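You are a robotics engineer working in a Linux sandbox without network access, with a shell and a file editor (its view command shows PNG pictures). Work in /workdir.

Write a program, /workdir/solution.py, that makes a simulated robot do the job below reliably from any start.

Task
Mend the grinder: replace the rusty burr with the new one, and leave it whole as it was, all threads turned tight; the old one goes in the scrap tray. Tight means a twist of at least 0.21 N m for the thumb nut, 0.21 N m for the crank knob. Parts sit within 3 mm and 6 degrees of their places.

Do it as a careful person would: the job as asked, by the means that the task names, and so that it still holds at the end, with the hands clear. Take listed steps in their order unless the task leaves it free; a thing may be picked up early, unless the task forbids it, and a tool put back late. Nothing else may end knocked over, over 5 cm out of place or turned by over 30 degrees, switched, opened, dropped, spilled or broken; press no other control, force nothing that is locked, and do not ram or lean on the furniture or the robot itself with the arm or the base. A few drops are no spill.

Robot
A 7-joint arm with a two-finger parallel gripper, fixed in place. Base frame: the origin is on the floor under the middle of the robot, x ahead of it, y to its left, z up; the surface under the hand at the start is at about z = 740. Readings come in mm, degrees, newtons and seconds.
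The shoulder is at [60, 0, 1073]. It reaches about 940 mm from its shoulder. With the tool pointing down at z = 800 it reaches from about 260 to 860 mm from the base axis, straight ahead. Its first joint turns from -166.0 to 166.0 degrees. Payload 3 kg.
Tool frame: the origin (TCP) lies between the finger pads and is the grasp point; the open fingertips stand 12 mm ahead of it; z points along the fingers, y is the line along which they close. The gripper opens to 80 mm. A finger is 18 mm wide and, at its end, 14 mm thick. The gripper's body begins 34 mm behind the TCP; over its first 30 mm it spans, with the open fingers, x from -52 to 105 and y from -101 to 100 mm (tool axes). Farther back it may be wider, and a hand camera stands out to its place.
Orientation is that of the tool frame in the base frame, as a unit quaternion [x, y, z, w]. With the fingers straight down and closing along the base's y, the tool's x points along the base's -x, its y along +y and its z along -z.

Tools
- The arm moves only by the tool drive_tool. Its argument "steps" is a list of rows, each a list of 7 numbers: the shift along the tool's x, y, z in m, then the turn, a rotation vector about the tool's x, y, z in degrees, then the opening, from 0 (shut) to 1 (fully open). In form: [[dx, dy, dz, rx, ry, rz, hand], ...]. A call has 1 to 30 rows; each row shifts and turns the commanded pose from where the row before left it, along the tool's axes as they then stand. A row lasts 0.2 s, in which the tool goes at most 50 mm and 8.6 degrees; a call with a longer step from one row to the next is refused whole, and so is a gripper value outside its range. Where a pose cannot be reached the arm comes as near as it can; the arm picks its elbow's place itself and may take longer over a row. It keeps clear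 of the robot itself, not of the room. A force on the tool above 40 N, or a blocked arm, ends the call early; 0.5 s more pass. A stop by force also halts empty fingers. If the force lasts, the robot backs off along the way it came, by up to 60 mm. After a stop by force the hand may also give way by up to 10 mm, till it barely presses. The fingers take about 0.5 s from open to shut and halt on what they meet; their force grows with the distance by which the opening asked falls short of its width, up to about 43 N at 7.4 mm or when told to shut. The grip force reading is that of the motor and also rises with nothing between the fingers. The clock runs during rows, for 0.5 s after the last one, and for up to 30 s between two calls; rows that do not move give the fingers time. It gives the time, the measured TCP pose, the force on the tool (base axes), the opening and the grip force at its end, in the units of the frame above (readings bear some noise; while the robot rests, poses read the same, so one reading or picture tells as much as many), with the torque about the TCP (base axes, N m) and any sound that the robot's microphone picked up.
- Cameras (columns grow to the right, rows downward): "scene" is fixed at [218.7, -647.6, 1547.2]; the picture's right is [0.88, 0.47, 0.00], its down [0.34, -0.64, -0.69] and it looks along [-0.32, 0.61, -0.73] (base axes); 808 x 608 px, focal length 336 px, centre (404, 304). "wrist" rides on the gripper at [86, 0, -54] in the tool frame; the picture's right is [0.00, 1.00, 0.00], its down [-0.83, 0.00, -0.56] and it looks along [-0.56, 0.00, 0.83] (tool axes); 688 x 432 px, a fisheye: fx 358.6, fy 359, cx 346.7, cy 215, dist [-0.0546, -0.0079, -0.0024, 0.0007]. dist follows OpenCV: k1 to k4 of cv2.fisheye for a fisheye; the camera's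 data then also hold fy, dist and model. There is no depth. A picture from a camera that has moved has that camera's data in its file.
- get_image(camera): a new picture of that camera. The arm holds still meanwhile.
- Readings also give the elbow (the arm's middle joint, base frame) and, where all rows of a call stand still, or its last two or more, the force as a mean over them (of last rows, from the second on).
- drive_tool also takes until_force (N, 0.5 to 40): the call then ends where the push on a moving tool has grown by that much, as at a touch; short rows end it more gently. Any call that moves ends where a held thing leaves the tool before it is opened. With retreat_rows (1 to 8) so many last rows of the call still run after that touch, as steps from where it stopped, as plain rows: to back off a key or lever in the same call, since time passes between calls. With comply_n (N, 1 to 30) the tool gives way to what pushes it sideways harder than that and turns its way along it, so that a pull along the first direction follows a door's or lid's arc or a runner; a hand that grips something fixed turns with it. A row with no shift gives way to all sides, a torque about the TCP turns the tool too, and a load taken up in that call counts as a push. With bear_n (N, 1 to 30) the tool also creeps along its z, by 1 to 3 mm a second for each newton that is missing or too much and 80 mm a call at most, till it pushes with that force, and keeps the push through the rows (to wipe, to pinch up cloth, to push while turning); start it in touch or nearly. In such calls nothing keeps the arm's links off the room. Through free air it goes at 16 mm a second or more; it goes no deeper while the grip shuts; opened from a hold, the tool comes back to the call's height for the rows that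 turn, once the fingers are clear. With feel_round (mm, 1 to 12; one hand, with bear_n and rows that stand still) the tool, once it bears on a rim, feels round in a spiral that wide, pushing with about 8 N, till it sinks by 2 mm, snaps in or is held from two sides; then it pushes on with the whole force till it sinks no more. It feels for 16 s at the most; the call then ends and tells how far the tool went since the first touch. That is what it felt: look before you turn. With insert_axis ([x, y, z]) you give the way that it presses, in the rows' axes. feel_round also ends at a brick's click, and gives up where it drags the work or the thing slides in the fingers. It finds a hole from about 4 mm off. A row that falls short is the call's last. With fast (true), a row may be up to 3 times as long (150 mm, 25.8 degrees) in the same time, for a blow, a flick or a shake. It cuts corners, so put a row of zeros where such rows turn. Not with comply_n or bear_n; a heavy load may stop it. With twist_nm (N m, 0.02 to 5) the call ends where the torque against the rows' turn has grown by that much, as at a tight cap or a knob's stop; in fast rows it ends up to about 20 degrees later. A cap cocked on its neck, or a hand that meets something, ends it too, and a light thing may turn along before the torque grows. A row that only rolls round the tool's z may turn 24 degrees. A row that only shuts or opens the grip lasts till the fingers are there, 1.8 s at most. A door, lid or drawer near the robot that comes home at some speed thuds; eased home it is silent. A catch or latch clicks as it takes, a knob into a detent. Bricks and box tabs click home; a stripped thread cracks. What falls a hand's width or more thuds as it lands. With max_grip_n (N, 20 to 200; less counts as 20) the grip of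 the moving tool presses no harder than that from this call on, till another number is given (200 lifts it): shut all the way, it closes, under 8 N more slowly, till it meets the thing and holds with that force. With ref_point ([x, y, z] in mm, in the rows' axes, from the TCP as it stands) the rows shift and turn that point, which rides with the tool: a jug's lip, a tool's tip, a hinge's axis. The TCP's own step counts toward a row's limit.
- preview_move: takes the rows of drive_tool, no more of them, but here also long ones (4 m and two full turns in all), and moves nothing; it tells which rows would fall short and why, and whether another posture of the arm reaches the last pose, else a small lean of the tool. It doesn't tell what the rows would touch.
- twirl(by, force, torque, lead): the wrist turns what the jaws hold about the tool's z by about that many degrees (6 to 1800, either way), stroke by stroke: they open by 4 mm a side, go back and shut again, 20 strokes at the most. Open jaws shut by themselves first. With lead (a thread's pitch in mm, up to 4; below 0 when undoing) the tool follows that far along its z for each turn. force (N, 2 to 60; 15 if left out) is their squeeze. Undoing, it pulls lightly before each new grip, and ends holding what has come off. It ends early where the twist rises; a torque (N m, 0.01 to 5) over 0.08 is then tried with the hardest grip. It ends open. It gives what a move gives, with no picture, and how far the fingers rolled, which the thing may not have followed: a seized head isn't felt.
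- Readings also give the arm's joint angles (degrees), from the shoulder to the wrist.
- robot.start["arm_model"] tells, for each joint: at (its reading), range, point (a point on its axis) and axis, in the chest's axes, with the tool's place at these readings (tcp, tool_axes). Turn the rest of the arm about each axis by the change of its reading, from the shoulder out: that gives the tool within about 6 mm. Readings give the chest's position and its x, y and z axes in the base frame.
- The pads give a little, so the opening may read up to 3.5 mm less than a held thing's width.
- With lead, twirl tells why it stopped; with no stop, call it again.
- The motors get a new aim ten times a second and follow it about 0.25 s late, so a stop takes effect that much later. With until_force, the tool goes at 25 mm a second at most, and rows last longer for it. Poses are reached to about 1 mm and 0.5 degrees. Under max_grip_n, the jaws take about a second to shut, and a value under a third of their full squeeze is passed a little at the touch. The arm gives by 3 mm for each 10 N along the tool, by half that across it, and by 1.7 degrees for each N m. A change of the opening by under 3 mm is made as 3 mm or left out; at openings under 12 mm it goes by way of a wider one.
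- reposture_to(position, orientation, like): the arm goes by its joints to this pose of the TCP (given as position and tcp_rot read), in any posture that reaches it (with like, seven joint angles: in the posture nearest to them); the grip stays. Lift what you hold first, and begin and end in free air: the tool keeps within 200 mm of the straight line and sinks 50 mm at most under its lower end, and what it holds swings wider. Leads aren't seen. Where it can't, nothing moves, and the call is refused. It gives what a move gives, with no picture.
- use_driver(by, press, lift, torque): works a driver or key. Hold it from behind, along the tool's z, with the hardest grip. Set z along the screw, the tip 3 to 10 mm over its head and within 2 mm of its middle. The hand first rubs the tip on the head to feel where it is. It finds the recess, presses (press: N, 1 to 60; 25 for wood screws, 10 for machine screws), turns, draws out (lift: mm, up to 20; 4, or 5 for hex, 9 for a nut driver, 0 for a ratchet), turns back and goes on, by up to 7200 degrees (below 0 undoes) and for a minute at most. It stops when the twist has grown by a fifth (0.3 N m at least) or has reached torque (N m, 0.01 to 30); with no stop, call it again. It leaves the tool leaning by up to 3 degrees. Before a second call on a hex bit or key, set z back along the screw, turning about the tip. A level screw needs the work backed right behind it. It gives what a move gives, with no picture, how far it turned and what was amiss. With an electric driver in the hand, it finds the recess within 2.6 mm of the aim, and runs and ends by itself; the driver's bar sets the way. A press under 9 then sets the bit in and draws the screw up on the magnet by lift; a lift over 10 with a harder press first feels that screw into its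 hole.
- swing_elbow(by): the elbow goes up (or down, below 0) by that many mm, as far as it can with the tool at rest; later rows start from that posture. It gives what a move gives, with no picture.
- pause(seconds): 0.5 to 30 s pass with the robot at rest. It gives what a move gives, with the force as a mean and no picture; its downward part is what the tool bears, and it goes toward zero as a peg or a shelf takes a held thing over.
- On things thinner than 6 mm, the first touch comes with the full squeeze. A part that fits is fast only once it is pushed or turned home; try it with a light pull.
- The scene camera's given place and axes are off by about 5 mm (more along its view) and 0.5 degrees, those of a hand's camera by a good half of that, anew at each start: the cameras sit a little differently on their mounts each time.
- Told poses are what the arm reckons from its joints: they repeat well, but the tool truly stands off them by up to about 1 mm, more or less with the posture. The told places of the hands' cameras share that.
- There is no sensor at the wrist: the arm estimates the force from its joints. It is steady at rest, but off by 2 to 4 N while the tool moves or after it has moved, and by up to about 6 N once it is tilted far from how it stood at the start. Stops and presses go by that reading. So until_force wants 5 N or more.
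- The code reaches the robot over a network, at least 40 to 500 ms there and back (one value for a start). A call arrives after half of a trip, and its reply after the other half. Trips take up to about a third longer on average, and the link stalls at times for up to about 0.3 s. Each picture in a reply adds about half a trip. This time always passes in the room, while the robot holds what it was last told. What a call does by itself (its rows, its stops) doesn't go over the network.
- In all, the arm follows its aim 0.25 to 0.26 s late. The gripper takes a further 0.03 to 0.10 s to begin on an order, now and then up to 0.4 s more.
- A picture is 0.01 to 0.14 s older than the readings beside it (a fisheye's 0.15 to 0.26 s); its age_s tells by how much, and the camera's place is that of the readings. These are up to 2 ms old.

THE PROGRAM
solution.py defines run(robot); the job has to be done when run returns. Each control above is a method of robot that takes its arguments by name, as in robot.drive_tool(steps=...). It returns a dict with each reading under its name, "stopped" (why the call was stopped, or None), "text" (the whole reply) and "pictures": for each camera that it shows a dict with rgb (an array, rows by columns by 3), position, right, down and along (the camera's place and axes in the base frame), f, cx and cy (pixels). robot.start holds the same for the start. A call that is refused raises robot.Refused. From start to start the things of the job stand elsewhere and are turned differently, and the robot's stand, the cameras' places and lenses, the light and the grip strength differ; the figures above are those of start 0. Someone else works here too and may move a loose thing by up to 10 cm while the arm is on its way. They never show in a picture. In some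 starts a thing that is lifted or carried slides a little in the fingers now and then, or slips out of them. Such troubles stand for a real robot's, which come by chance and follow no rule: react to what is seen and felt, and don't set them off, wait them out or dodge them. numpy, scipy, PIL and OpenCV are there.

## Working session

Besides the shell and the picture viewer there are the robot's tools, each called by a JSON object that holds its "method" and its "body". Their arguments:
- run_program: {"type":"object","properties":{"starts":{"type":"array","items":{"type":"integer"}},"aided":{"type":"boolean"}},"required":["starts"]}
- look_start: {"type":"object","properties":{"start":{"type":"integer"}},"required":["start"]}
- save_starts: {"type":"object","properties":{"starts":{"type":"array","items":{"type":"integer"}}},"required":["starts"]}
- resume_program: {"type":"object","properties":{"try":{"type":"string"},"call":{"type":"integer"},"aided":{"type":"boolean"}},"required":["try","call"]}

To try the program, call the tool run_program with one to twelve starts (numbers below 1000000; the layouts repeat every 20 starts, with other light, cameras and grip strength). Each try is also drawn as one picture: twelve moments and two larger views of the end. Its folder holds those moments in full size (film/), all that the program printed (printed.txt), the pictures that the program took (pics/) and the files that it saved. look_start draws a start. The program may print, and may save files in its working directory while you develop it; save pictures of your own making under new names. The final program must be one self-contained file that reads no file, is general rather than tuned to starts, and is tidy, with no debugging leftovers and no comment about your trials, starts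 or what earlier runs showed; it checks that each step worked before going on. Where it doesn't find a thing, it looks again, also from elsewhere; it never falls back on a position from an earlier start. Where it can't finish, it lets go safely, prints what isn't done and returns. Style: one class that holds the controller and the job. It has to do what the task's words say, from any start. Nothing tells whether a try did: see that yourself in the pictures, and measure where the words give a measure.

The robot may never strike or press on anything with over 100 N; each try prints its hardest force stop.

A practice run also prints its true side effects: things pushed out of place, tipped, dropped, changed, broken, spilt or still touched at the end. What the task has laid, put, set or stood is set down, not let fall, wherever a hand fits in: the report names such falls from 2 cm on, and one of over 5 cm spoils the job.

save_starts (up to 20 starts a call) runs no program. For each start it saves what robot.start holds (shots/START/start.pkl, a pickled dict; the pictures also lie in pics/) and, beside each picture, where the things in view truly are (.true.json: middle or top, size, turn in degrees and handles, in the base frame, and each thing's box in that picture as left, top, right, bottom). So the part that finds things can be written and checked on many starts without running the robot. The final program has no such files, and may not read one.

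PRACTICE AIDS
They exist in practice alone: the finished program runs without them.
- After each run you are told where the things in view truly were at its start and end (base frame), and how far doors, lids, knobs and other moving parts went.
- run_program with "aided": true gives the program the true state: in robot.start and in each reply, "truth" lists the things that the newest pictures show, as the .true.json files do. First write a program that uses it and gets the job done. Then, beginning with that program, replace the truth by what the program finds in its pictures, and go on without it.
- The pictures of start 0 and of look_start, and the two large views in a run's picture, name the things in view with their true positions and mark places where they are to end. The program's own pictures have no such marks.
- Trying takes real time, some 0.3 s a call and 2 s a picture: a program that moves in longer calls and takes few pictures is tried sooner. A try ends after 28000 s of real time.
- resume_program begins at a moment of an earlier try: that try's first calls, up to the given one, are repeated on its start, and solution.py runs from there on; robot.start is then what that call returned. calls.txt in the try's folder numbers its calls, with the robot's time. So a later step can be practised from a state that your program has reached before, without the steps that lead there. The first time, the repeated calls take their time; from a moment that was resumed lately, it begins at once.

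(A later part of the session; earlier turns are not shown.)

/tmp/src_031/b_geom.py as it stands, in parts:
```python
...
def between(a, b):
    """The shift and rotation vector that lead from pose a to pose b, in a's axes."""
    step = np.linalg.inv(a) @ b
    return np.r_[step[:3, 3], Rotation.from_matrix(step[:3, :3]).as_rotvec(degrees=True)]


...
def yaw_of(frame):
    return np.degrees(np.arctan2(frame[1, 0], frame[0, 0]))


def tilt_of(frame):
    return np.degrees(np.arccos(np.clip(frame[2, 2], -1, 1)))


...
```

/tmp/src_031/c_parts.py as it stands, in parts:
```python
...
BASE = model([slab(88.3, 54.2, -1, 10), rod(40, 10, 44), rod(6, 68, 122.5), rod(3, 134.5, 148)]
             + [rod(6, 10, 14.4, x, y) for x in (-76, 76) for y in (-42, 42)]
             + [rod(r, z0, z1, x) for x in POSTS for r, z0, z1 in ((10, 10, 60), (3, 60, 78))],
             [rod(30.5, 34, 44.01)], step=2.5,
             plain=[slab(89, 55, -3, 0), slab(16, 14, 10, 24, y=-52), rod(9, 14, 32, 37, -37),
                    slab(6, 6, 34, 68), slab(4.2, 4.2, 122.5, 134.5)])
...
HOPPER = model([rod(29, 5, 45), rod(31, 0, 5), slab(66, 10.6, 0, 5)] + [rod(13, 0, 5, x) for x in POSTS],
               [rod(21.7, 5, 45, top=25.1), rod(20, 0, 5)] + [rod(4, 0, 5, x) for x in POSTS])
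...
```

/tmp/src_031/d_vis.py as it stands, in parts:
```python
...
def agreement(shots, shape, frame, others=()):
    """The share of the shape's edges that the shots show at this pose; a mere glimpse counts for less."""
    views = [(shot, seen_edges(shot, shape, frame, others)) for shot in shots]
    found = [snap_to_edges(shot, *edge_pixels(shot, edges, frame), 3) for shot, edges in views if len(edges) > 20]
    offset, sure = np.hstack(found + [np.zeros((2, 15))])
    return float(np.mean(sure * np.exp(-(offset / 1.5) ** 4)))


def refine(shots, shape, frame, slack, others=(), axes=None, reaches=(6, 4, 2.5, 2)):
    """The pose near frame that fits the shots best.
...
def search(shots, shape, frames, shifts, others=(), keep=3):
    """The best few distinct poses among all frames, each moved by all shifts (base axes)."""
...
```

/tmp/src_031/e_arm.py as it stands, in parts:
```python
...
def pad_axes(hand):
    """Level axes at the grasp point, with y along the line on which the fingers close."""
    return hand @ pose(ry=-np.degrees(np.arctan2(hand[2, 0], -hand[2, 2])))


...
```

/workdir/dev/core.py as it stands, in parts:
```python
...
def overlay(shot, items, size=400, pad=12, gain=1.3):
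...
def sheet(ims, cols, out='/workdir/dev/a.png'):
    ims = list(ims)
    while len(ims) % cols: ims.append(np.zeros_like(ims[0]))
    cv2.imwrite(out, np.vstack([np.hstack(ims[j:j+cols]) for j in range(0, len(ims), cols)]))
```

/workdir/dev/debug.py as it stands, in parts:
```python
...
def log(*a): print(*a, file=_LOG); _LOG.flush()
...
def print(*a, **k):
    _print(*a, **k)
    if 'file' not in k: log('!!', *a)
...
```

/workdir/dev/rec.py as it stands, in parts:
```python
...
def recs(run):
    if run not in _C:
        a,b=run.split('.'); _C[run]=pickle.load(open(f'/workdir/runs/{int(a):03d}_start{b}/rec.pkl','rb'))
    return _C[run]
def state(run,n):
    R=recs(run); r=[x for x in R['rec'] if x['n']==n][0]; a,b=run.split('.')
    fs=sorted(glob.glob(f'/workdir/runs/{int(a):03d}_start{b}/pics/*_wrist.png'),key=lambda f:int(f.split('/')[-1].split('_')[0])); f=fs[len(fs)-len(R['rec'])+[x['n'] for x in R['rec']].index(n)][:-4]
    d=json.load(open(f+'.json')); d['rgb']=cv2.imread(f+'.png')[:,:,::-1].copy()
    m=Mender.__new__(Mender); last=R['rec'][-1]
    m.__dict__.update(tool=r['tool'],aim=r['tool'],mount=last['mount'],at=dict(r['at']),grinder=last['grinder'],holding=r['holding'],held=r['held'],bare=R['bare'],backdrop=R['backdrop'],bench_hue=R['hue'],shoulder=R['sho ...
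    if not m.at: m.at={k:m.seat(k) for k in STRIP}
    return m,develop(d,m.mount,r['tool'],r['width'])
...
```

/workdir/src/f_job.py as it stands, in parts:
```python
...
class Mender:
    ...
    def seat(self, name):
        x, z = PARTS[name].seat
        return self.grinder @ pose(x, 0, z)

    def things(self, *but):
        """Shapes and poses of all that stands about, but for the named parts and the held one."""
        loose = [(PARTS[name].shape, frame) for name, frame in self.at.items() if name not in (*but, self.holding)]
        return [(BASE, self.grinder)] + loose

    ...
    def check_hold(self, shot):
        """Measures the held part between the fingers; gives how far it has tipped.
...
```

{"method": "run_program", "body": {"starts": [40,42,45,46,47,48,50,52,53,56,57,58]}}

```text
start 40: the program ran to its end; ended at 1548 s after 594 calls; force stops 0; side effects: none; picture: runs/031_start40/film.png
truly, at the start (base frame, mm): new burr middle [660.0, 313.0, 755.0], turned -158.0 degrees; ring burr middle [550.0, 409.0, 787.0], turned -45.0 degrees; grinder hopper middle [550.0, 409.0, 822.0], turned -45.0 degrees; bearing bridge middle [550.0, 409.0, 854.0], turned -45.0 degrees; grinder crank middle [578.0, 437.0, 890.0], turned -45.0 degrees; thumb nut middle [503.0, 455.0, 814.0], turned -45.0 degrees; thumb nut middle [597.0, 362.0, 814.0], turned -45.0 degrees; crank knob middle [550.0, 409.0, 884.0], turned -45.0 degrees; scrap tray top [425.0, 678.0, 744.0], turned -153.0 degrees
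truly, at the end (base frame, mm): new burr middle [550.0, 409.0, 793.0], turned -135.0 degrees; ring burr middle [550.0, 408.0, 787.0], turned -44.0 degrees; grinder hopper middle [550.0, 408.0, 822.0], turned -45.0 degrees; bearing bridge middle [551.0, 409.0, 854.0], turned -47.0 degrees; grinder crank middle [579.0, 435.0, 890.0], turned -48.0 degrees; thumb nut middle [503.0, 455.0, 814.0], turned -158.0 degrees; thumb nut middle [597.0, 362.0, 814.0], turned 176.0 degrees; crank knob middle [550.0, 409.0, 884.0], turned 165.0 degrees; rusty burr middle [425.0, 680.0, 759.0], turned -146.0 degrees; scrap tray top [425.0, 678.0, 744.0], turned -153.0 degrees; leaflet middle [829.0, 509.0, 873.0], turned -51.0 degrees; scrap tray middle [425.0, 678.0, 752.0], turned -63.0 degrees
The grinder is mended.

start 42: the program ran to its end; ended at 1466 s after 596 calls; force stops 0; side effects: none; picture: runs/031_start42/film.png
truly, at the start (base frame, mm): new burr middle [521.0, 293.0, 755.0], turned -129.0 degrees; ring burr middle [515.0, 444.0, 787.0], turned -45.0 degrees; grinder hopper middle [515.0, 444.0, 822.0], turned -45.0 degrees; bearing bridge middle [515.0, 444.0, 854.0], turned -45.0 degrees; grinder crank middle [543.0, 472.0, 890.0], turned -45.0 degrees; thumb nut middle [468.0, 491.0, 814.0], turned -45.0 degrees; thumb nut middle [561.0, 398.0, 814.0], turned -45.0 degrees; crank knob middle [515.0, 444.0, 884.0], turned -45.0 degrees; scrap tray top [349.0, 577.0, 744.0], turned -152.0 degrees; scrap tray middle [349.0, 577.0, 752.0], turned -62.0 degrees
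truly, at the end (base frame, mm): new burr middle [515.0, 444.0, 793.0], turned -135.0 degrees; ring burr middle [516.0, 444.0, 787.0], turned -45.0 degrees; grinder hopper middle [515.0, 445.0, 823.0], turned -45.0 degrees; bearing bridge middle [515.0, 445.0, 854.0], turned -45.0 degrees; grinder crank middle [543.0, 471.0, 890.0], turned -47.0 degrees; thumb nut middle [468.0, 491.0, 814.0], turned 45.0 degrees; thumb nut middle [561.0, 398.0, 814.0], turned 124.0 degrees; crank knob middle [515.0, 444.0, 884.0], turned 161.0 degrees; rusty burr middle [349.0, 579.0, 759.0], turned -144.0 degrees; scrap tray top [349.0, 578.0, 744.0], turned -152.0 degrees; leaflet middle [723.0, 571.0, 873.0], turned -51.0 degrees; scrap tray middle [349.0, 578.0, 752.0], turned -62.0 degrees
The grinder is mended.

start 45: the program ran to its end; ended at 1184 s after 493 calls; force stops 0; side effects: none; picture: runs/031_start45/film.png
truly, at the start (base frame, mm): new burr middle [392.0, -187.0, 755.0], turned 34.0 degrees; ring burr middle [578.0, -100.0, 787.0], turned -90.0 degrees; grinder hopper middle [578.0, -100.0, 822.0], turned -90.0 degrees; bearing bridge middle [578.0, -100.0, 854.0], turned -90.0 degrees; grinder crank middle [617.0, -100.0, 890.0], turned -90.0 degrees; thumb nut middle [578.0, -34.0, 814.0], turned -90.0 degrees; thumb nut middle [578.0, -166.0, 814.0], turned -90.0 degrees; crank knob middle [578.0, -100.0, 884.0], turned -90.0 degrees; rusty burr middle [578.0, -100.0, 793.0], turned -90.0 degrees; scrap tray top [552.0, 211.0, 744.0], turned -167.0 degrees
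truly, at the end (base frame, mm): new burr middle [578.0, -100.0, 793.0], turned 0.0 degrees; ring burr middle [578.0, -101.0, 787.0], turned -90.0 degrees; grinder hopper middle [417.0, -180.0, 762.0], turned -52.0 degrees; bearing bridge middle [698.0, -261.0, 749.0], turned -101.0 degrees; grinder crank middle [682.0, 48.0, 768.0], turned -142.0 degrees; thumb nut middle [438.0, -300.0, 747.0], turned -57.0 degrees; thumb nut middle [558.0, 60.0, 747.0], turned 105.0 degrees; crank knob middle [558.0, -280.0, 750.0], turned -106.0 degrees; rusty burr middle [419.0, 121.0, 755.0], turned -1.0 degrees; scrap tray top [552.0, 211.0, 744.0], turned -167.0 degrees
Trouble: the hopper does not go on.
Trouble: the hopper does not go on.
Trouble: the hopper does not go on.
Trouble: the hopper does not go on.
Trouble: the hopper does not go on.
Trouble: the hopper does not go on.
Not done: put on the hopper, put on the left nut, put on the right nut, tighten the right nut, tighten the left nut, tighten the right nut, put on the bridge, put on the crank, put on the knob, tighten the knob, scrap the rusty burr, look over.

start 46: the program ran to its end; ended at 1557 s after 601 calls; force stops 0; side effects: none; picture: runs/031_start46/film.png
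truly, at the start (base frame, mm): new burr middle [715.0, 514.0, 755.0], turned -6.0 degrees; ring burr middle [585.0, 444.0, 787.0], turned -45.0 degrees; grinder hopper middle [585.0, 444.0, 822.0], turned -45.0 degrees; bearing bridge middle [586.0, 444.0, 854.0], turned -45.0 degrees; grinder crank middle [613.0, 472.0, 890.0], turned -45.0 degrees; thumb nut middle [539.0, 491.0, 814.0], turned -45.0 degrees; thumb nut middle [632.0, 397.0, 814.0], turned -45.0 degrees; crank knob middle [585.0, 444.0, 884.0], turned -45.0 degrees; scrap tray top [333.0, 605.0, 744.0], turned -144.0 degrees; scrap tray middle [333.0, 605.0, 752.0], turned -54.0 degrees
truly, at the end (base frame, mm): new burr middle [586.0, 444.0, 793.0], turned -45.0 degrees; ring burr middle [586.0, 444.0, 787.0], turned -45.0 degrees; grinder hopper middle [586.0, 445.0, 822.0], turned -45.0 degrees; bearing bridge middle [586.0, 444.0, 854.0], turned -46.0 degrees; grinder crank middle [614.0, 471.0, 890.0], turned -46.0 degrees; thumb nut middle [539.0, 491.0, 814.0], turned 139.0 degrees; thumb nut middle [632.0, 397.0, 814.0], turned 132.0 degrees; crank knob middle [585.0, 444.0, 884.0], turned -93.0 degrees; rusty burr middle [334.0, 606.0, 759.0], turned -110.0 degrees; scrap tray top [333.0, 605.0, 744.0], turned -144.0 degrees; leaflet middle [734.0, 749.0, 873.0], turned -43.0 degrees; scrap tray middle [333.0, 605.0, 752.0], turned -54.0 degrees
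Trouble: the knob is not where it was.
The grinder is mended.

start 47: the program ran to its end; ended at 1571 s after 589 calls; force stops 1, the hardest at 43 N; side effects: none; picture: runs/031_start47/film.png
truly, at the start (base frame, mm): new burr middle [425.0, 260.0, 755.0], turned 108.0 degrees; ring burr middle [550.0, 409.0, 787.0], turned -45.0 degrees; grinder hopper middle [550.0, 409.0, 822.0], turned -45.0 degrees; bearing bridge middle [550.0, 409.0, 854.0], turned -45.0 degrees; grinder crank middle [578.0, 437.0, 890.0], turned -45.0 degrees; thumb nut middle [503.0, 455.0, 814.0], turned -45.0 degrees; thumb nut middle [597.0, 362.0, 814.0], turned -45.0 degrees; crank knob middle [550.0, 409.0, 884.0], turned -45.0 degrees; rusty burr middle [550.0, 409.0, 793.0], turned -45.0 degrees; scrap tray top [304.0, 481.0, 744.0], turned -168.0 degrees
truly, at the end (base frame, mm): new burr middle [550.0, 409.0, 793.0], turned 45.0 degrees; ring burr middle [550.0, 409.0, 787.0], turned -44.0 degrees; grinder hopper middle [549.0, 409.0, 822.0], turned -45.0 degrees; bearing bridge middle [551.0, 409.0, 854.0], turned -46.0 degrees; grinder crank middle [578.0, 436.0, 890.0], turned -46.0 degrees; thumb nut middle [503.0, 455.0, 814.0], turned 103.0 degrees; thumb nut middle [597.0, 362.0, 814.0], turned -40.0 degrees; crank knob middle [550.0, 409.0, 884.0], turned 142.0 degrees; rusty burr middle [303.0, 481.0, 759.0], turned -56.0 degrees; scrap tray top [304.0, 481.0, 744.0], turned -168.0 degrees; scrap tray middle [304.0, 481.0, 752.0], turned -78.0 degrees; leaflet middle [822.0, 624.0, 873.0], turned -45.0 degrees
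Trouble: the new burr is not where it was.
The grinder is mended.

start 48: the program ran to its end; ended at 1726 s after 696 calls; force stops 0; side effects: none; picture: runs/031_start48/film.png
truly, at the start (base frame, mm): new burr middle [731.0, 328.0, 755.0], turned -36.0 degrees; ring burr middle [550.0, 338.0, 787.0], turned -45.0 degrees; grinder hopper middle [550.0, 338.0, 822.0], turned -45.0 degrees; bearing bridge middle [550.0, 338.0, 854.0], turned -45.0 degrees; grinder crank middle [578.0, 366.0, 890.0], turned -45.0 degrees; thumb nut middle [503.0, 385.0, 814.0], turned -45.0 degrees; thumb nut middle [597.0, 291.0, 814.0], turned -45.0 degrees; crank knob middle [550.0, 338.0, 884.0], turned -45.0 degrees; scrap tray top [342.0, 481.0, 744.0], turned -109.0 degrees; scrap tray middle [342.0, 481.0, 752.0], turned -19.0 degrees
truly, at the end (base frame, mm): new burr middle [550.0, 338.0, 793.0], turned 135.0 degrees; ring burr middle [550.0, 338.0, 787.0], turned -43.0 degrees; grinder hopper middle [551.0, 338.0, 823.0], turned -45.0 degrees; bearing bridge middle [550.0, 339.0, 854.0], turned -47.0 degrees; grinder crank middle [580.0, 364.0, 890.0], turned -48.0 degrees; thumb nut middle [503.0, 385.0, 814.0], turned -155.0 degrees; thumb nut middle [597.0, 291.0, 814.0], turned 113.0 degrees; crank knob middle [550.0, 338.0, 884.0], turned 141.0 degrees; rusty burr middle [342.0, 482.0, 759.0], turned -16.0 degrees; scrap tray top [342.0, 481.0, 744.0], turned -109.0 degrees; scrap tray middle [342.0, 481.0, 752.0], turned -19.0 degrees; leaflet middle [700.0, 664.0, 873.0], turned -49.0 degrees
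Trouble: the new burr slipped out of the fingers.
Trouble: the new burr slipped out of the fingers.
Trouble: the new burr slipped out of the fingers.
The grinder is mended.

start 50: the program ran to its end; ended at 1748 s after 713 calls; force stops 0; side effects: none; picture: runs/031_start50/film.png
truly, at the start (base frame, mm): new burr middle [681.0, 277.0, 755.0], turned -116.0 degrees; ring burr middle [515.0, 373.0, 787.0], turned -45.0 degrees; grinder hopper middle [515.0, 373.0, 822.0], turned -45.0 degrees; bearing bridge middle [515.0, 373.0, 854.0], turned -45.0 degrees; grinder crank middle [543.0, 401.0, 890.0], turned -45.0 degrees; thumb nut middle [468.0, 420.0, 814.0], turned -45.0 degrees; thumb nut middle [561.0, 327.0, 814.0], turned -45.0 degrees; crank knob middle [515.0, 373.0, 884.0], turned -45.0 degrees; scrap tray top [259.0, 545.0, 744.0], turned -134.0 degrees
truly, at the end (base frame, mm): new burr middle [515.0, 373.0, 793.0], turned -135.0 degrees; ring burr middle [515.0, 373.0, 787.0], turned -43.0 degrees; grinder hopper middle [515.0, 373.0, 822.0], turned -45.0 degrees; bearing bridge middle [515.0, 374.0, 854.0], turned -46.0 degrees; grinder crank middle [544.0, 400.0, 890.0], turned -48.0 degrees; thumb nut middle [468.0, 420.0, 814.0], turned -172.0 degrees; thumb nut middle [561.0, 327.0, 814.0], turned -39.0 degrees; crank knob middle [515.0, 373.0, 884.0], turned 138.0 degrees; rusty burr middle [260.0, 546.0, 759.0], turned -110.0 degrees; scrap tray top [259.0, 545.0, 744.0], turned -134.0 degrees; leaflet middle [720.0, 629.0, 873.0], turned -54.0 degrees; scrap tray middle [259.0, 545.0, 752.0], turned -44.0 degrees
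Trouble: the ring slipped out of the fingers.
Trouble: the left nut slipped out of the fingers.
Trouble: the left nut slipped out of the fingers.
Trouble: the hand fell short of its goal.
Trouble: the rusty burr slipped out of the fingers.
Trouble: the rusty burr slipped out of the fingers.
The grinder is mended.

start 52: the program ran to its end; ended at 1512 s after 586 calls; force stops 0; side effects: none; picture: runs/031_start52/film.png
truly, at the start (base frame, mm): new burr middle [545.0, 488.0, 755.0], turned -118.0 degrees; ring burr middle [585.0, 303.0, 787.0], turned -45.0 degrees; grinder hopper middle [585.0, 303.0, 822.0], turned -45.0 degrees; bearing bridge middle [585.0, 303.0, 854.0], turned -45.0 degrees; grinder crank middle [613.0, 331.0, 890.0], turned -45.0 degrees; thumb nut middle [539.0, 349.0, 814.0], turned -45.0 degrees; thumb nut middle [632.0, 256.0, 814.0], turned -45.0 degrees; crank knob middle [585.0, 303.0, 884.0], turned -45.0 degrees; scrap tray top [342.0, 493.0, 744.0], turned -103.0 degrees; scrap tray middle [342.0, 493.0, 752.0], turned -13.0 degrees
truly, at the end (base frame, mm): new burr middle [585.0, 303.0, 793.0], turned 135.0 degrees; ring burr middle [586.0, 302.0, 787.0], turned -45.0 degrees; grinder hopper middle [586.0, 303.0, 822.0], turned -45.0 degrees; bearing bridge middle [586.0, 303.0, 854.0], turned -46.0 degrees; grinder crank middle [615.0, 329.0, 890.0], turned -48.0 degrees; thumb nut middle [539.0, 349.0, 814.0], turned 45.0 degrees; thumb nut middle [632.0, 256.0, 814.0], turned -62.0 degrees; crank knob middle [585.0, 303.0, 884.0], turned 131.0 degrees; rusty burr middle [341.0, 494.0, 759.0], turned 2.0 degrees; scrap tray top [342.0, 493.0, 744.0], turned -103.0 degrees; leaflet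 middle [854.0, 482.0, 873.0], turned -54.0 degrees; scrap tray middle [342.0, 493.0, 752.0], turned -13.0 degrees
The grinder is mended.

start 53: the program ran to its end; ended at 3874 s after 926 calls; force stops 0; side effects: none; picture: runs/031_start53/film.png
truly, at the start (base frame, mm): new burr middle [231.0, 820.0, 755.0], turned 149.0 degrees; ring burr middle [200.0, 678.0, 787.0], turned 0.0 degrees; grinder hopper middle [200.0, 678.0, 822.0], turned 0.0 degrees; bearing bridge middle [200.0, 678.0, 854.0], turned 0.0 degrees; grinder crank middle [200.0, 717.0, 890.0], turned 0.0 degrees; thumb nut middle [134.0, 678.0, 814.0], turned 0.0 degrees; thumb nut middle [266.0, 678.0, 814.0], turned 0.0 degrees; crank knob middle [200.0, 678.0, 884.0], turned 0.0 degrees; rusty burr middle [200.0, 678.0, 793.0], turned 0.0 degrees; scrap tray top [-3.0, 724.0, 744.0], turned -51.0 degrees
truly, at the end (base frame, mm): new burr middle [231.0, 820.0, 755.0], turned 149.0 degrees; ring burr middle [200.0, 678.0, 787.0], turned 0.0 degrees; grinder hopper middle [205.0, 690.0, 827.0], turned 12.0 degrees; bearing bridge middle [120.0, 538.0, 749.0], turned 5.0 degrees; grinder crank middle [368.0, 568.0, 768.0], turned 151.0 degrees; thumb nut middle [300.0, 438.0, 747.0], turned 45.0 degrees; thumb nut middle [0.0, 538.0, 747.0], turned 48.0 degrees; crank knob middle [219.0, 518.0, 750.0], turned -6.0 degrees; rusty burr middle [200.0, 678.0, 793.0], turned 0.0 degrees; scrap tray top [-3.0, 724.0, 744.0], turned -51.0 degrees; scrap tray middle [-3.0, 724.0, 752.0], turned 39.0 degrees; leaflet middle [186.0, 1022.0, 873.0], turned 1.0 degrees
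Trouble: the crank slipped out of the fingers.
Trouble: the hopper slipped out of the fingers.
Trouble: the hopper is not to be seen.
Trouble: the hopper is not to be seen.
Trouble: the hopper is not to be seen.
Trouble: the hopper is not to be seen.
Trouble: the hopper is not to be seen.
Not done: take off the hopper, take off the ring, take off the rusty burr, put on the new burr, put on the ring, put on the hopper, put on the left nut, put on the right nut, tighten the right nut, tighten the left nut, tighten the right nut, put on the bridge, put on the crank, put on the knob, tighten the knob, scrap the rusty burr, look over.

start 56: the program ran to its end; ended at 2087 s after 834 calls; force stops 0; side effects: none; picture: runs/031_start56/film.png
truly, at the start (base frame, mm): new burr middle [719.0, 386.0, 755.0], turned -63.0 degrees; ring burr middle [515.0, 515.0, 787.0], turned -45.0 degrees; grinder hopper middle [515.0, 515.0, 822.0], turned -45.0 degrees; bearing bridge middle [515.0, 515.0, 854.0], turned -45.0 degrees; grinder crank middle [543.0, 543.0, 890.0], turned -45.0 degrees; thumb nut middle [468.0, 561.0, 814.0], turned -45.0 degrees; thumb nut middle [561.0, 468.0, 814.0], turned -45.0 degrees; crank knob middle [515.0, 515.0, 884.0], turned -45.0 degrees; rusty burr middle [515.0, 515.0, 793.0], turned -45.0 degrees; scrap tray top [388.0, 619.0, 744.0], turned 138.0 degrees
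truly, at the end (base frame, mm): new burr middle [515.0, 515.0, 793.0], turned -45.0 degrees; ring burr middle [515.0, 515.0, 787.0], turned -45.0 degrees; grinder hopper middle [516.0, 515.0, 823.0], turned -45.0 degrees; bearing bridge middle [515.0, 515.0, 854.0], turned -46.0 degrees; grinder crank middle [544.0, 541.0, 890.0], turned -48.0 degrees; thumb nut middle [468.0, 561.0, 814.0], turned -150.0 degrees; thumb nut middle [561.0, 468.0, 814.0], turned -103.0 degrees; crank knob middle [515.0, 515.0, 884.0], turned 152.0 degrees; rusty burr middle [389.0, 620.0, 759.0], turned -106.0 degrees; scrap tray top [389.0, 620.0, 744.0], turned 138.0 degrees; scrap tray middle [389.0, 620.0, 752.0], turned -132.0 degrees; leaflet middle [824.0, 665.0, 873.0], turned -39.0 degrees
Trouble: the right nut slipped out of the fingers.
Trouble: the left nut slipped out of the fingers.
Trouble: the crank tipped in the fingers.
Trouble: the crank is not where it was.
Trouble: the crank slipped out of the fingers.
The grinder is mended.

start 57: the program ran to its end; ended at 1570 s after 600 calls; force stops 0; side effects: none; picture: runs/031_start57/film.png
truly, at the start (base frame, mm): new burr middle [450.0, -114.0, 755.0], turned -174.0 degrees; ring burr middle [578.0, -100.0, 787.0], turned -90.0 degrees; grinder hopper middle [578.0, -100.0, 822.0], turned -90.0 degrees; bearing bridge middle [578.0, -100.0, 854.0], turned -90.0 degrees; grinder crank middle [618.0, -100.0, 890.0], turned -90.0 degrees; thumb nut middle [578.0, -34.0, 814.0], turned -90.0 degrees; thumb nut middle [578.0, -166.0, 814.0], turned -90.0 degrees; crank knob middle [578.0, -100.0, 884.0], turned -90.0 degrees; scrap tray top [650.0, 90.0, 744.0], turned -141.0 degrees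; scrap tray middle [650.0, 90.0, 752.0], turned -51.0 degrees
truly, at the end (base frame, mm): new burr middle [578.0, -100.0, 793.0], turned -180.0 degrees; ring burr middle [579.0, -101.0, 787.0], turned -90.0 degrees; grinder hopper middle [579.0, -101.0, 823.0], turned -90.0 degrees; bearing bridge middle [578.0, -100.0, 854.0], turned -92.0 degrees; grinder crank middle [618.0, -101.0, 890.0], turned -92.0 degrees; thumb nut middle [578.0, -34.0, 814.0], turned 111.0 degrees; thumb nut middle [578.0, -166.0, 814.0], turned 62.0 degrees; crank knob middle [578.0, -100.0, 884.0], turned 85.0 degrees; rusty burr middle [651.0, 90.0, 759.0], turned -66.0 degrees; scrap tray top [650.0, 90.0, 744.0], turned -141.0 degrees; scrap tray middle [650.0, 90.0, 752.0], turned -51.0 degrees; leaflet middle [905.0, -69.0, 873.0], turned -85.0 degrees
Trouble: the rusty burr slipped out of the fingers.
The grinder is mended.

start 58: the program ran to its end; ended at 1446 s after 594 calls; force stops 0; side effects: none; picture: runs/031_start58/film.png
truly, at the start (base frame, mm): new burr middle [542.0, 595.0, 755.0], turned -134.0 degrees; ring burr middle [621.0, 480.0, 787.0], turned -45.0 degrees; grinder hopper middle [621.0, 480.0, 822.0], turned -45.0 degrees; bearing bridge middle [621.0, 480.0, 854.0], turned -45.0 degrees; grinder crank middle [649.0, 507.0, 890.0], turned -45.0 degrees; thumb nut middle [574.0, 526.0, 814.0], turned -45.0 degrees; thumb nut middle [667.0, 433.0, 814.0], turned -45.0 degrees; crank knob middle [621.0, 480.0, 884.0], turned -45.0 degrees; scrap tray top [358.0, 573.0, 744.0], turned -136.0 degrees; scrap tray middle [358.0, 573.0, 752.0], turned -46.0 degrees
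truly, at the end (base frame, mm): new burr middle [621.0, 480.0, 793.0], turned 135.0 degrees; ring burr middle [620.0, 480.0, 787.0], turned -44.0 degrees; grinder hopper middle [620.0, 479.0, 822.0], turned -45.0 degrees; bearing bridge middle [621.0, 480.0, 854.0], turned -46.0 degrees; grinder crank middle [650.0, 506.0, 890.0], turned -49.0 degrees; thumb nut middle [574.0, 526.0, 814.0], turned 136.0 degrees; thumb nut middle [667.0, 433.0, 814.0], turned 175.0 degrees; crank knob middle [621.0, 480.0, 884.0], turned 142.0 degrees; rusty burr middle [357.0, 575.0, 759.0], turned -87.0 degrees; scrap tray top [358.0, 573.0, 744.0], turned -136.0 degrees; leaflet middle [794.0, 713.0, 873.0], turned -45.0 degrees; scrap tray middle [358.0, 573.0, 752.0], turned -46.0 degrees
The grinder is mended.
```

```bash
cd /workdir; cp -r src /tmp/src_031; echo 45; grep -A7 'take_off hopper' runs/031_start45/log.txt | cut -c1-140; grep -A42 'put_on hopper' runs/031_start45/log.txt | cut -c1-140; echo 53; grep -A14 'take_off hopper' runs/031_start53/log.txt | cut -c1-240; echo 47; grep -B6 -A6 'STOPPED' runs/031_start47/log.txt | cut -c1-260
```

```text
45
== persist take_off hopper #174 t=517 cpu=34
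  #179 press 0.5 [ 0.26 -0.58] [1.6, 0.6, 4.8] 
  #181 closed 56.8 39.0 [523. -11. 842.  20.  55.] [-26.  18.  11. 138. 146.  32.  12.]
  #182 press -0.3 [ 0.88 -0.11] [2.4, 0.9, -0.4] foot 79.5
  #184 hold [ 0.2  0.2 -0.1  0. ] 0.76 w 56.8 
  #186 hold [ 0.2 -0.2 -0.1  0. ] 0.72 w 56.8 
  #188 press 2.2 [ 0.46 -1.  ] [0.6, 2.5, 6.3] foot 0.2
  #191 confirm hopper True [0.91 0.91] [301. -40.   0.] 
== persist put_on hopper #269 t=710 cpu=46
  #271 confirm hopper True [0.9 0.9] [301. -40.   0.] 
  #273 press 0.3 [-0.14  0.15] [1.2, -0.7, 3.5] 
  #275 confirm hopper True [0.89 0.84] [301. -40.   0.] 
  #277 closed 56.8 38.6 [622. -40. 783.  80.  55.] [-52.  45.  -1. 102.  68.  63.  37.]
  #279 hold [-0.9 -0.4 -0.1  2.2] 0.68 w 56.0 
  #281 press -0.1 [ 0.15 -0.37] [5.1, 0.7, 2.0] foot 81.9
  #282 hold [-0.1  0.1 -0.   0. ] 0.60 w 56.0 
  #283 press 0.1 [ 0.08 -0.13] [4.1, 0.7, 1.9] foot 80.6
  #284 press 4.1 [ 0.28 -0.33] [2.1, 1.9, 14.8] foot 79.1
  #285 press 3.0 [ 0.28 -0.33] [2.7, 1.4, 11.7] foot 79.1
  FEEL hopper
  #287 press 3.0 [ 0.28 -0.23] [0.6, 0.4, 11.0] foot 79.1
  #289 press 3.0 [1.18 0.17] [1.3, 2.3, 10.0] foot 79.1
  #291 press 2.8 [ 1.68 -0.43] [5.9, 0.0, 9.1] foot 78.9
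  #293 press 2.9 [ 1.38 -0.73] [4.0, 0.8, 5.8] foot 79.0
!! Trouble: the hopper does not go on.
== recover hopper #293 t=765 cpu=49
  #294 press -0.4 [-0.22 -1.03] [2.6, 1.0, 2.0] foot 95.7
  #296 hold [ 0.1 -0.2 -0.   0. ] 0.56 w 56.0 
  #298 hold [ 0.1  0.  -0.   0. ] 0.65 w 55.8 
  #300 press 2.6 [-0.33 -1.04] [-1.1, 0.7, 9.1] foot 0.6
  #303 confirm hopper True [0.72 0.72] [  81. -160.    0.] 
  #305 confirm hopper True [0.72 0.72] [  81. -160.    0.] 
  #307 press -0.2 [-0.03 -0.58] [0.1, -2.3, 2.6] 
  #309 confirm hopper True [0.72 0.7 ] [  81. -160.    1.] 
  #311 closed 56.0 39.4 [400. -27. 782.  84.  55.] [-46.  25.   0. 141.  70.  59.  16.]
  #313 hold [ 0.1  0.6 -0.1  0. ] 0.64 w 56.0 
  #315 press 0.2 [0.49 0.22] [4.0, 1.7, 1.5] foot 82.2
  #316 hold [-0.2 -0.  -0.   0. ] 0.60 w 56.0 
  #317 press 0.3 [0.45 0.01] [4.2, 1.5, 1.8] foot 80.8
  #318 press 3.6 [0.75 0.51] [2.6, 1.3, 9.9] foot 78.6
  #319 press 3.0 [0.65 0.41] [2.9, 1.3, 9.0] foot 78.6
  FEEL hopper
  #321 press 2.8 [0.85 0.31] [2.6, 1.5, 5.9] foot 78.4
  #323 press 2.5 [0.75 0.21] [2.9, -0.9, 8.1] foot 78.1
  #325 press 2.2 [0.55 0.21] [5.1, 0.0, 7.7] foot 77.8
  #327 press 2.1 [ 0.75 -0.49] [3.6, 0.5, 5.5] foot 77.7
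!! Trouble: the hopper does not go on.
== recover hopper #327 t=837 cpu=54
  #328 press -0.1 [ 0.05 -0.29] [3.2, 0.2, 0.9] foot 95.5
  #330 hold [ 0.1 -0.2 -0.1  0. ] 0.50 w 55.8 
  #332 hold [ 0.9  0.1 -4.2  0. ] 0.55 w 55.5 
53
== persist take_off hopper #231 t=749 cpu=68
  #236 press 0.1 [-1.07 -0.25] [1.0, -2.2, -0.3] 
  #238 closed 56.8 43.8 [688.  78. 842.  20.  55.] [ 68.  37.  11. 105. 134.  19.  26.]
  #239 press -0.6 [-0.18 -0.07] [1.6, -3.4, -7.4] foot 79.3
  #240 STOPPED stopped in row 6: the held thing left the tool; the commanded pose is now the measured one [0.6, -3.1, -2.7] 0.0 [199.0, 673.4, 907.4]
!! Trouble: the hopper slipped out of the fingers.
== recover hopper #240 t=770 cpu=68
  on_grinder hopper False [0.34 0.34 0.31 0.29] [  0.  -0. 125.] 
== hunt hopper #246 t=789 cpu=70
  spot hopper False [0.44 0.38 0.32 0.3  0.24 0.23] 
  spot hopper False [0.4  0.39 0.39 0.34 0.33 0.33] 
  spot hopper False [0.32 0.28 0.27 0.25 0.23 0.2 ] 
  spot hopper False [0.31 0.31 0.29 0.27 0.27 0.26] 
  spot hopper False [0.37 0.37 0.35 0.35 0.34 0.23] 
  spot hopper False [0.23 0.21 0.21 0.21 0.2  0.19] 
47
  #562 seat knob 0.72 [-1.2 -0.9  1.  -1.1  1.9 -0. ] 
  twists knob 60(0.09) 60(0.04) 60(0.11) 60(0.27) 23*(-0.16) 4*(-0.13) 6*(-0.28) 4*(-0.18) 4*(-0.13)
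== persist scrap rusty burr #562 t=1508 cpu=70
  #566 confirm rusty burr True [0.85 0.85 0.84 0.85 0.85 0.85] [-100. -240.   -0.] 
  #568 press 0.1 [ 0.07 -0.68] [0.6, -0.2, 1.5] 
  #570 confirm rusty burr True [0.82 0.84 0.83 0.82 0.8  0.8 ] [-100. -240.   -0.] 
  #572 STOPPED stopped in row 1: the force on the tool passed its limit at 43 N (the readings are from after the stop); the commanded pose is now the measured one [-1.6, 0.5, 3.7] 23.3 [309.5, 309.3, 770.1]
  #572 closed 23.3 36.0 [397.  51. 770. 185.  -0.] [ 63.  19.  -8. 154.  18.   8. -18.]
  #576 hold [ 0.2 -0.3 -0.   0. ] 0.84 w 22.9 
  #578 press 1.4 [-0.39  0.22] [-0.7, 1.1, 2.0] foot 3.4
  #581 confirm rusty burr True [0.76 0.79 0.79 0.77 0.77 0.79] [-226. -123.    4.] 
== persist look_over #581 t=1547 cpu=73
  #587 seat hopper 0.60 [-0.4 -0.1 -0.3  0.1 -0.1 -0.1] 
```

```bash
cd /workdir; grep -E '^(56[5-9]|57[0-5]) ' runs/031_start47/joints.txt; grep -E '^(27[3-9]|28[0-5]) ' runs/031_start45/joints.txt; cat > /tmp/v.py <<'E'
exec(open('dev/rec.py').read())
ims=[]
for run,n in (('31.45',184),('31.45',279),('31.45',282)):
    m,s=state(run,n); m.check_hold(s); F=m.tool@m.held
    print(n,agreement([s],HOPPER,F,m.things()))
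    for sl in ([2,2,2,5,5,5],[0.3,0.3,1,3,3,5]):
        F2=refine([s],HOPPER,F,sl,m.things(),pad_axes(m.tool),reaches=(10,6,4,2.5,2)); print('  ',agreement([s],HOPPER,F2,m.things()),between(F,F2),between(m.seat('hopper'),F2))
    ims.append(overlay(s,[(HOPPER,F,m.things())],520,pad=25))
for n in (243,246,249):
    R=recs('31.53')['rec']; n=min((r['n'] for r in R),key=lambda k:abs(k-n)); m,s=state('31.53',n); print(n)
    ims.append(overlay(s,[(BASE,m.grinder,[])],520,pad=5))
sheet(ims,3)
E
python3 /tmp/v.py
```

```text
565 drive_tool [ 65.  12. -12. 148.   8.  20. -11.] [ 136.  125. 1365.] [334. 347. 826.] [0.3, -0.4, 0.4] 44.4
567 drive_tool [ 63.  13. -10. 155.  11.  12. -14.] [ 139.  126. 1364.] [310. 309. 799.] [0.5, -0.7, 2.2] 44.4
568 drive_tool [ 62.  18.  -8. 154.  17.   8. -19.] [ 152.  153. 1347.] [310. 309. 771.] [0.6, -0.2, 1.5] 44.4
569 drive_tool [ 62.  18.  -8. 154.  17.   8. -19.] [ 152.  153. 1347.] [310. 309. 771.] [0.5, -0.2, 1.5] 44.4
571 drive_tool [ 63.  19.  -8. 154.  18.   8. -18.] [ 152.  154. 1346.] [309. 309. 770.] [0.7, 0.5, 0.7] 44.4
572 drive_tool [ 63.  19.  -8. 154.  18.   8. -18.] [ 152.  154. 1346.] [310. 309. 770.] [-1.6, 0.5, 3.7] 23.3
573 drive_tool [ 81.  16. -18. 130.   8.  36.  84.] [ 110.  156. 1356.] [302. 482. 884.] [-0.3, -0.1, -0.3] 22.9
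575 drive_tool [ 78.  27. -13. 128.  14.  26.  80.] [ 124.  207. 1317.] [303. 481. 799.] [0.7, 0.8, -1.6] 22.9
273 drive_tool [-52.  45.  -1. 102.  68.  63.  38.] [ 234. -222. 1237.] [ 534. -403.  782.] [1.2, -0.7, 3.5] 77.8
274 drive_tool [-52.  45.  -1. 102.  68.  63.  38.] [ 234. -222. 1237.] [ 534. -403.  783.] [1.2, -0.6, 3.5] 77.8
276 drive_tool [-52.  45.  -1. 102.  68.  63.  38.] [ 234. -222. 1237.] [ 534. -403.  783.] [1.3, -0.7, 3.5] 77.8
277 drive_tool [-52.  45.  -1. 102.  68.  63.  37.] [ 234. -223. 1237.] [ 534. -404.  783.] [1.7, -0.6, 6.1] 56.8
278 drive_tool [-26.   2.  15. 142. 135.  24.  30.] [ 153.  -22. 1385.] [ 572. -101.  943.] [2.8, 1.1, 1.6] 56.0
280 drive_tool [-25.   3.  15. 140. 138.  19.  30.] [ 157.  -22. 1384.] [ 575. -100.  943.] [1.1, -1.1, 2.0] 56.0
281 drive_tool [-27.  15.  14. 138. 149.  26.  14.] [ 210.  -54. 1358.] [ 576. -101.  864.] [5.1, 0.7, 2.0] 56.0
283 drive_tool [-27.  15.  14. 138. 149.  26.  14.] [ 211.  -55. 1357.] [ 576. -100.  863.] [4.1, 0.7, 1.9] 56.0
284 drive_tool [-27.  15.  14. 138. 149.  27.  13.] [ 213.  -55. 1356.] [ 576. -101.  862.] [2.1, 1.9, 14.8] 56.0
285 drive_tool [-27.  15.  14. 138. 149.  27.  13.] [ 213.  -55. 1356.] [ 576. -101.  862.] [2.7, 1.4, 11.7] 56.0
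184 0.7566524780707549
   0.7684239711139669 [-0.09  0.19  0.56  0.2   0.28 -0.02] [  0.39   0.65 100.64   0.21   0.28  -0.25]
   0.7726545067153884 [-0.09  0.18  0.54  0.19  0.28 -0.04] [  0.39   0.64 100.62   0.19   0.28  -0.26]
279 0.6750110037086164
   0.6598700881039994 [-0.23  0.05  0.03  0.08  0.33  0.17] [ -0.29  -1.88 100.74   2.37   0.97   2.45]
   0.6643312437929559 [-0.23  0.04  0.04  0.07  0.33  0.19] [ -0.29  -1.89 100.74   2.36   0.98   2.47]
282 0.6025265055704174
   0.6496965649345765 [-0.57  0.46  0.23  0.78  1.03  0.52] [-0.16  0.51 22.17  0.85  1.09  0.68]
   0.6504732025050366 [-0.58  0.45  0.23  0.77  1.04  0.55] [-0.17  0.5  22.16  0.84  1.09  0.71]
244
246
248
```

View /workdir/dev/a.png

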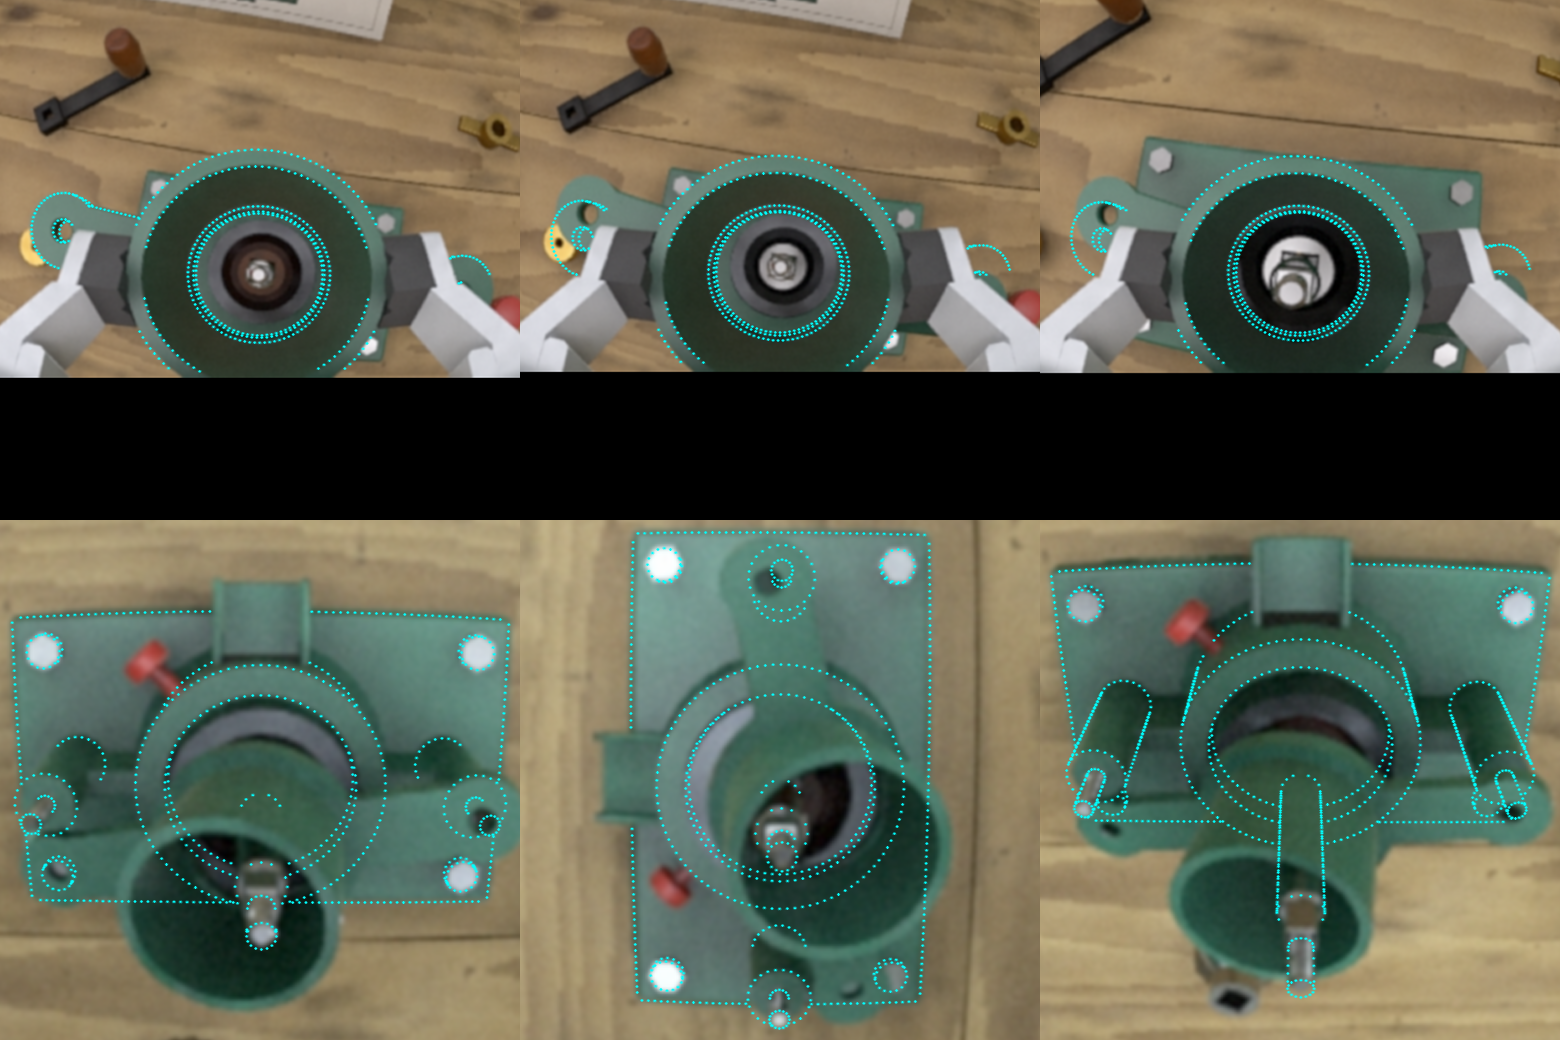

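```bash
cd /workdir; cat > dev/g25.py <<'E'
exec(open('dev/rec.py').read())
import re
for pat in sys.argv[1:]:
  for f in sorted(glob.glob('runs/%s*/log.txt'%pat)):
    L=open(f).read().split('\n'); run=f[5:8]+'.'+f.split('start')[1].split('/')[0]
    for i,l in enumerate(L):
        if l.startswith('== persist'): step=l[11:].split('#')[0]
        if l.startswith('!! Trouble') and ('slipped' in l or 'tipped' in l or 'short' in l or 'where it' in l):
            m=re.match(r'== recover (.*) #(\d+)',L[i+1])
            if not m: continue
            name,n=m.group(1),int(m.group(2)); R=[r for r in recs(run)['rec'] if r['n']>n]; G=np.linalg.inv(R[0]['grinder']); F0=R[0]['at'][name]
            r=next((r for r in R if not np.allclose(r['at'][name],F0)),None)
            print(run,step,'|',l[12:45],'| from',(G@F0)[:3,3].round(),'to',r and (G@r['at'][name])[:3,3].round(),r and 'tilt %.0f yaw %.0f calls %d'%(tilt_of(r['at'][name]),yaw_of(G@r['at'][name]),r['n']-n))
E
python3 dev/g25.py 029_start23 029_start39 029_start29 029_start33 031 | grep -v tray; grep -B8 -A4 'fell short' runs/031_start50/log.txt | cut -c1-200; grep -B4 -A22 'crank tipped' runs/031_start56/log.txt | cut -c1-160; grep -h ' hold ' runs/029*/log.txt runs/031*/log.txt | python3 -c "
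import sys,re
for l in sys.stdin:
    v=[float(x) for x in re.search(r'\[(.*?)\]',l).group(1).split()]
    if max(map(abs,v))>2: print(l.strip(),end=' | ')"
```

```text
029.23 put_on left nut  | the left nut slipped out of the f | from [ 219. -181.  116.] to [179. -39.  16.] tilt 102 yaw 58 calls 20
029.23 put_on bridge  | the bridge slipped out of the fin | from [ -80. -140.  155.] to [ -79. -140.    0.] tilt 0 yaw -174 calls 11
029.39 put_on new burr  | the new burr slipped out of the f | from [214.  57.  84.] to [207.  57.   0.] tilt 0 yaw 118 calls 19
029.29 put_on crank  | the crank is not where it was. | from [   0. -160.    0.] to [   1. -160.    0.] tilt 0 yaw -78 calls 19
029.33 put_on bridge  | the bridge is not where it was. | from [ 140. -139.   -0.] to [ 207. -201.    0.] tilt 0 yaw 163 calls 11
031.46 put_on knob  | the knob is not where it was. | from [  19. -160.   -0.] to [  20. -159.    0.] tilt 0 yaw 47 calls 11
031.47 put_on new burr  | the new burr is not where it was. | from [  17. -193.    0.] to [  31. -129.    0.] tilt 0 yaw 64 calls 18
031.48 put_on new burr  | the new burr slipped out of the f | from [210.  75.  25.] to [197.  81.   0.] tilt 0 yaw 95 calls 11
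031.48 put_on new burr  | the new burr slipped out of the f | from [160. 100.  76.] to [164. 101.   0.] tilt 0 yaw 29 calls 19
031.48 put_on new burr  | the new burr slipped out of the f | from [ 86.  61. 164.] to [169.  93.  12.] tilt 34 yaw -121 calls 39
031.50 take_off ring  | the ring slipped out of the finge | from [-1. -1. 54.] to [ 1.  0. 33.] tilt 1 yaw -0 calls 9
031.50 put_on left nut  | the left nut slipped out of the f | from [-21. 140. 116.] to [195.  62.  17.] tilt 103 yaw -22 calls 23
031.50 put_on left nut  | the left nut slipped out of the f | from [202.  58.  70.] to [202.  58.   0.] tilt 0 yaw 46 calls 11
031.50 scrap rusty burr  | the hand fell short of its goal. | from [ 180. -220.   -0.] to [ 180. -220.    0.] tilt 0 yaw 96 calls 11
031.50 scrap rusty burr  | the rusty burr slipped out of the | from [ 179. -221.  101.] to [ 184. -219.    0.] tilt 0 yaw 107 calls 11
031.50 scrap rusty burr  | the rusty burr slipped out of the | from [ 183. -219.  114.] to [ 184. -217.    0.] tilt 0 yaw 114 calls 11
031.53 take_off crank  | the crank slipped out of the fing | from [ -80. -140.  109.] to [ -63. -219.    7.] tilt 36 yaw 22 calls 21
031.53 take_off hopper  | the hopper slipped out of the fin | from [  0.  -0. 125.] to None None
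031.56 take_off right nut  | the right nut slipped out of the  | from [ 98. -16. 115.] to [67.  0. 70.] tilt 2 yaw -0 calls 124
031.56 put_on left nut  | the left nut slipped out of the f | from [  80. -240.   86.] to [ 102. -241.    3.] tilt 27 yaw -111 calls 24
031.56 put_on crank  | the crank tipped in the fingers. | from [ 140. -140.    0.] to [ 140. -139.    0.] tilt 0 yaw -14 calls 10
031.56 put_on crank  | the crank is not where it was. | from [ 141. -138.    0.] to [ 139. -143.    0.] tilt 0 yaw -13 calls 11
031.56 put_on crank  | the crank slipped out of the fing | from [ 139. -144.  113.] to [ 136. -162.    0.] tilt 0 yaw -20 calls 11
031.57 scrap rusty burr  | the rusty burr slipped out of the | from [133.  38. 188.] to [157.  38.   0.] tilt 0 yaw 102 calls 11
  #599 press -0.4 [-0.11 -0.24] [-0.8, -0.5, 2.0] foot 143.6
  #600 press 2.6 [-0.11  0.06] [-4.9, -1.7, 8.3] foot 141.1
  #612 seat knob 0.75 [-1.2  0.2  0.9  0.2  1.4 -0. ] 
== persist tighten knob #612 t=1485 cpu=71
  #616 press -0.0 [-0.16  0.18] [0.2, -0.3, 1.7] 
  #636 seat knob 0.74 [-1.7 -1.1  1.3 -1.6  1.9 -0. ] 
  twists knob 60(0.02) 60(-0.14) 60(0.17) 44*(-0.09) 46*(-0.36) 2*(-0.31) 3*(-0.36) 5*(-0.42)
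== persist scrap rusty burr #636 t=1542 cpu=72
!! Trouble: the hand fell short of its goal.
== recover rusty burr #637 t=1547 cpu=72
== hunt rusty burr #638 t=1548 cpu=72
  spot rusty burr True [0.85 0.85 0.29 0.29 0.28 0.27] 
  #650 confirm rusty burr True [0.82 0.82 0.82 0.82 0.81 0.82] [ 180. -220.   -0.] 
  #684 closed 22.3 41.7 [555.  35. 754. 177.  -0.] [ 32.  35.   3. 124.  -4.  22.   6.]
  #686 hold [-0.  -0.1 -0.6  0. ] 0.40 w 22.3 
  #688 press 0.1 [0.06 0.05] [2.8, 0.8, 0.9] foot 138.6
  #689 hold [-5.5  0.1  3.4  4.5] 0.61 w 22.3 
!! Trouble: the crank tipped in the fingers.
== recover crank #689 t=1758 cpu=94
  #690 press 0.7 [-0.24  0.25] [2.4, 0.0, 0.9] foot 155.7
  #692 hold [0.  0.1 0.2 0. ] 0.57 w 22.3 
  #694 hold [ 0.   0.2 -0.6  0. ] 0.55 w 22.3 
  #696 press 2.2 [0.63 0.39] [2.8, 2.7, 6.5] foot 0.3
  #699 confirm crank True [0.53 0.53] [ 141. -137.    0.] 
  #701 confirm crank True [0.46 0.46] [ 141. -138.    0.] 
  #703 press -0.2 [ 0.34 -0.51] [3.3, -0.1, 3.5] 
  #705 confirm crank False [0.42 0.27] [ 141. -138.    0.] 
!! Trouble: the crank is not where it was.
== recover crank #705 t=1782 cpu=96
== hunt crank #706 t=1783 cpu=96
  spot crank True [0.75 0.37 0.32 0.31 0.24 0.2 ] 
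  #716 confirm crank True [0.65 0.65] [ 139. -144.    0.] 
  #718 press 0.4 [ 0.33 -0.19] [4.4, -1.2, 4.2] 
  #720 confirm crank True [0.62 0.43] [ 139. -144.    0.] 
  #722 closed 22.3 40.3 [551.  35. 754. 177.  -0.] [ 47.  35. -10. 124.  15.  22.  -8.]
  #723 STOPPED stopped in row 6: the held thing left the tool; the commanded pose is now the measured one [2.7, 1.1, 3.5] 0.0 [511.3, 314.5, 867.6]
!! Trouble: the crank slipped out of the fingers.
== recover crank #723 t=1827 cpu=104
== hunt crank #724 t=1828 cpu=104
  spot crank True [0.78 0.78 0.34 0.32 0.3  0.26] 
#269 hold [0.4 0.4 4.2 0. ] 0.94 w 56.6 | #114 hold [-0.  -0.1  2.5  0. ] 0.76 w 25.3 | #169 hold [-0.   0.3  2.1  0. ] 0.71 w 26.7 | #279 hold [-0.9 -0.4 -0.1  2.2] 0.68 w 56.0 | #332 hold [ 0.9  0.1 -4.2  0. ] 0.55 w 55.5 | #486 hold [-0.2 -0.4 -2.3  0. ] 0.65 w 55.8 | #113 hold [-0.   0.1  2.3  0. ] 0.71 w 25.2 | #113 hold [-0.  -0.1  2.1  0. ] 0.71 w 25.2 | #116 hold [-0.  -0.2  2.3  0. ] 0.74 w 25.4 | #384 hold [-0.   0.   3.6  0. ] 0.73 w 25.2 | #443 hold [ 0.  -0.   3.5  0. ] 0.76 w 25.2 | #224 hold [-0.   0.1  2.3  0. ] 0.65 w 25.1 | #689 hold [-5.5  0.1  3.4  4.5] 0.61 w 22.3 | #821 hold [ 0.  -0.3  2.9  0. ] 0.75 w 23.0 | #116 hold [-0.   0.1  3.7  0. ] 0.70 w 24.8 | #186 hold [-0.3  0.  -2.5  0. ] 0.74 w 56.5 | #304 hold [-0.   0.1  3.   0. ] 0.75 w 25.2 | 
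```

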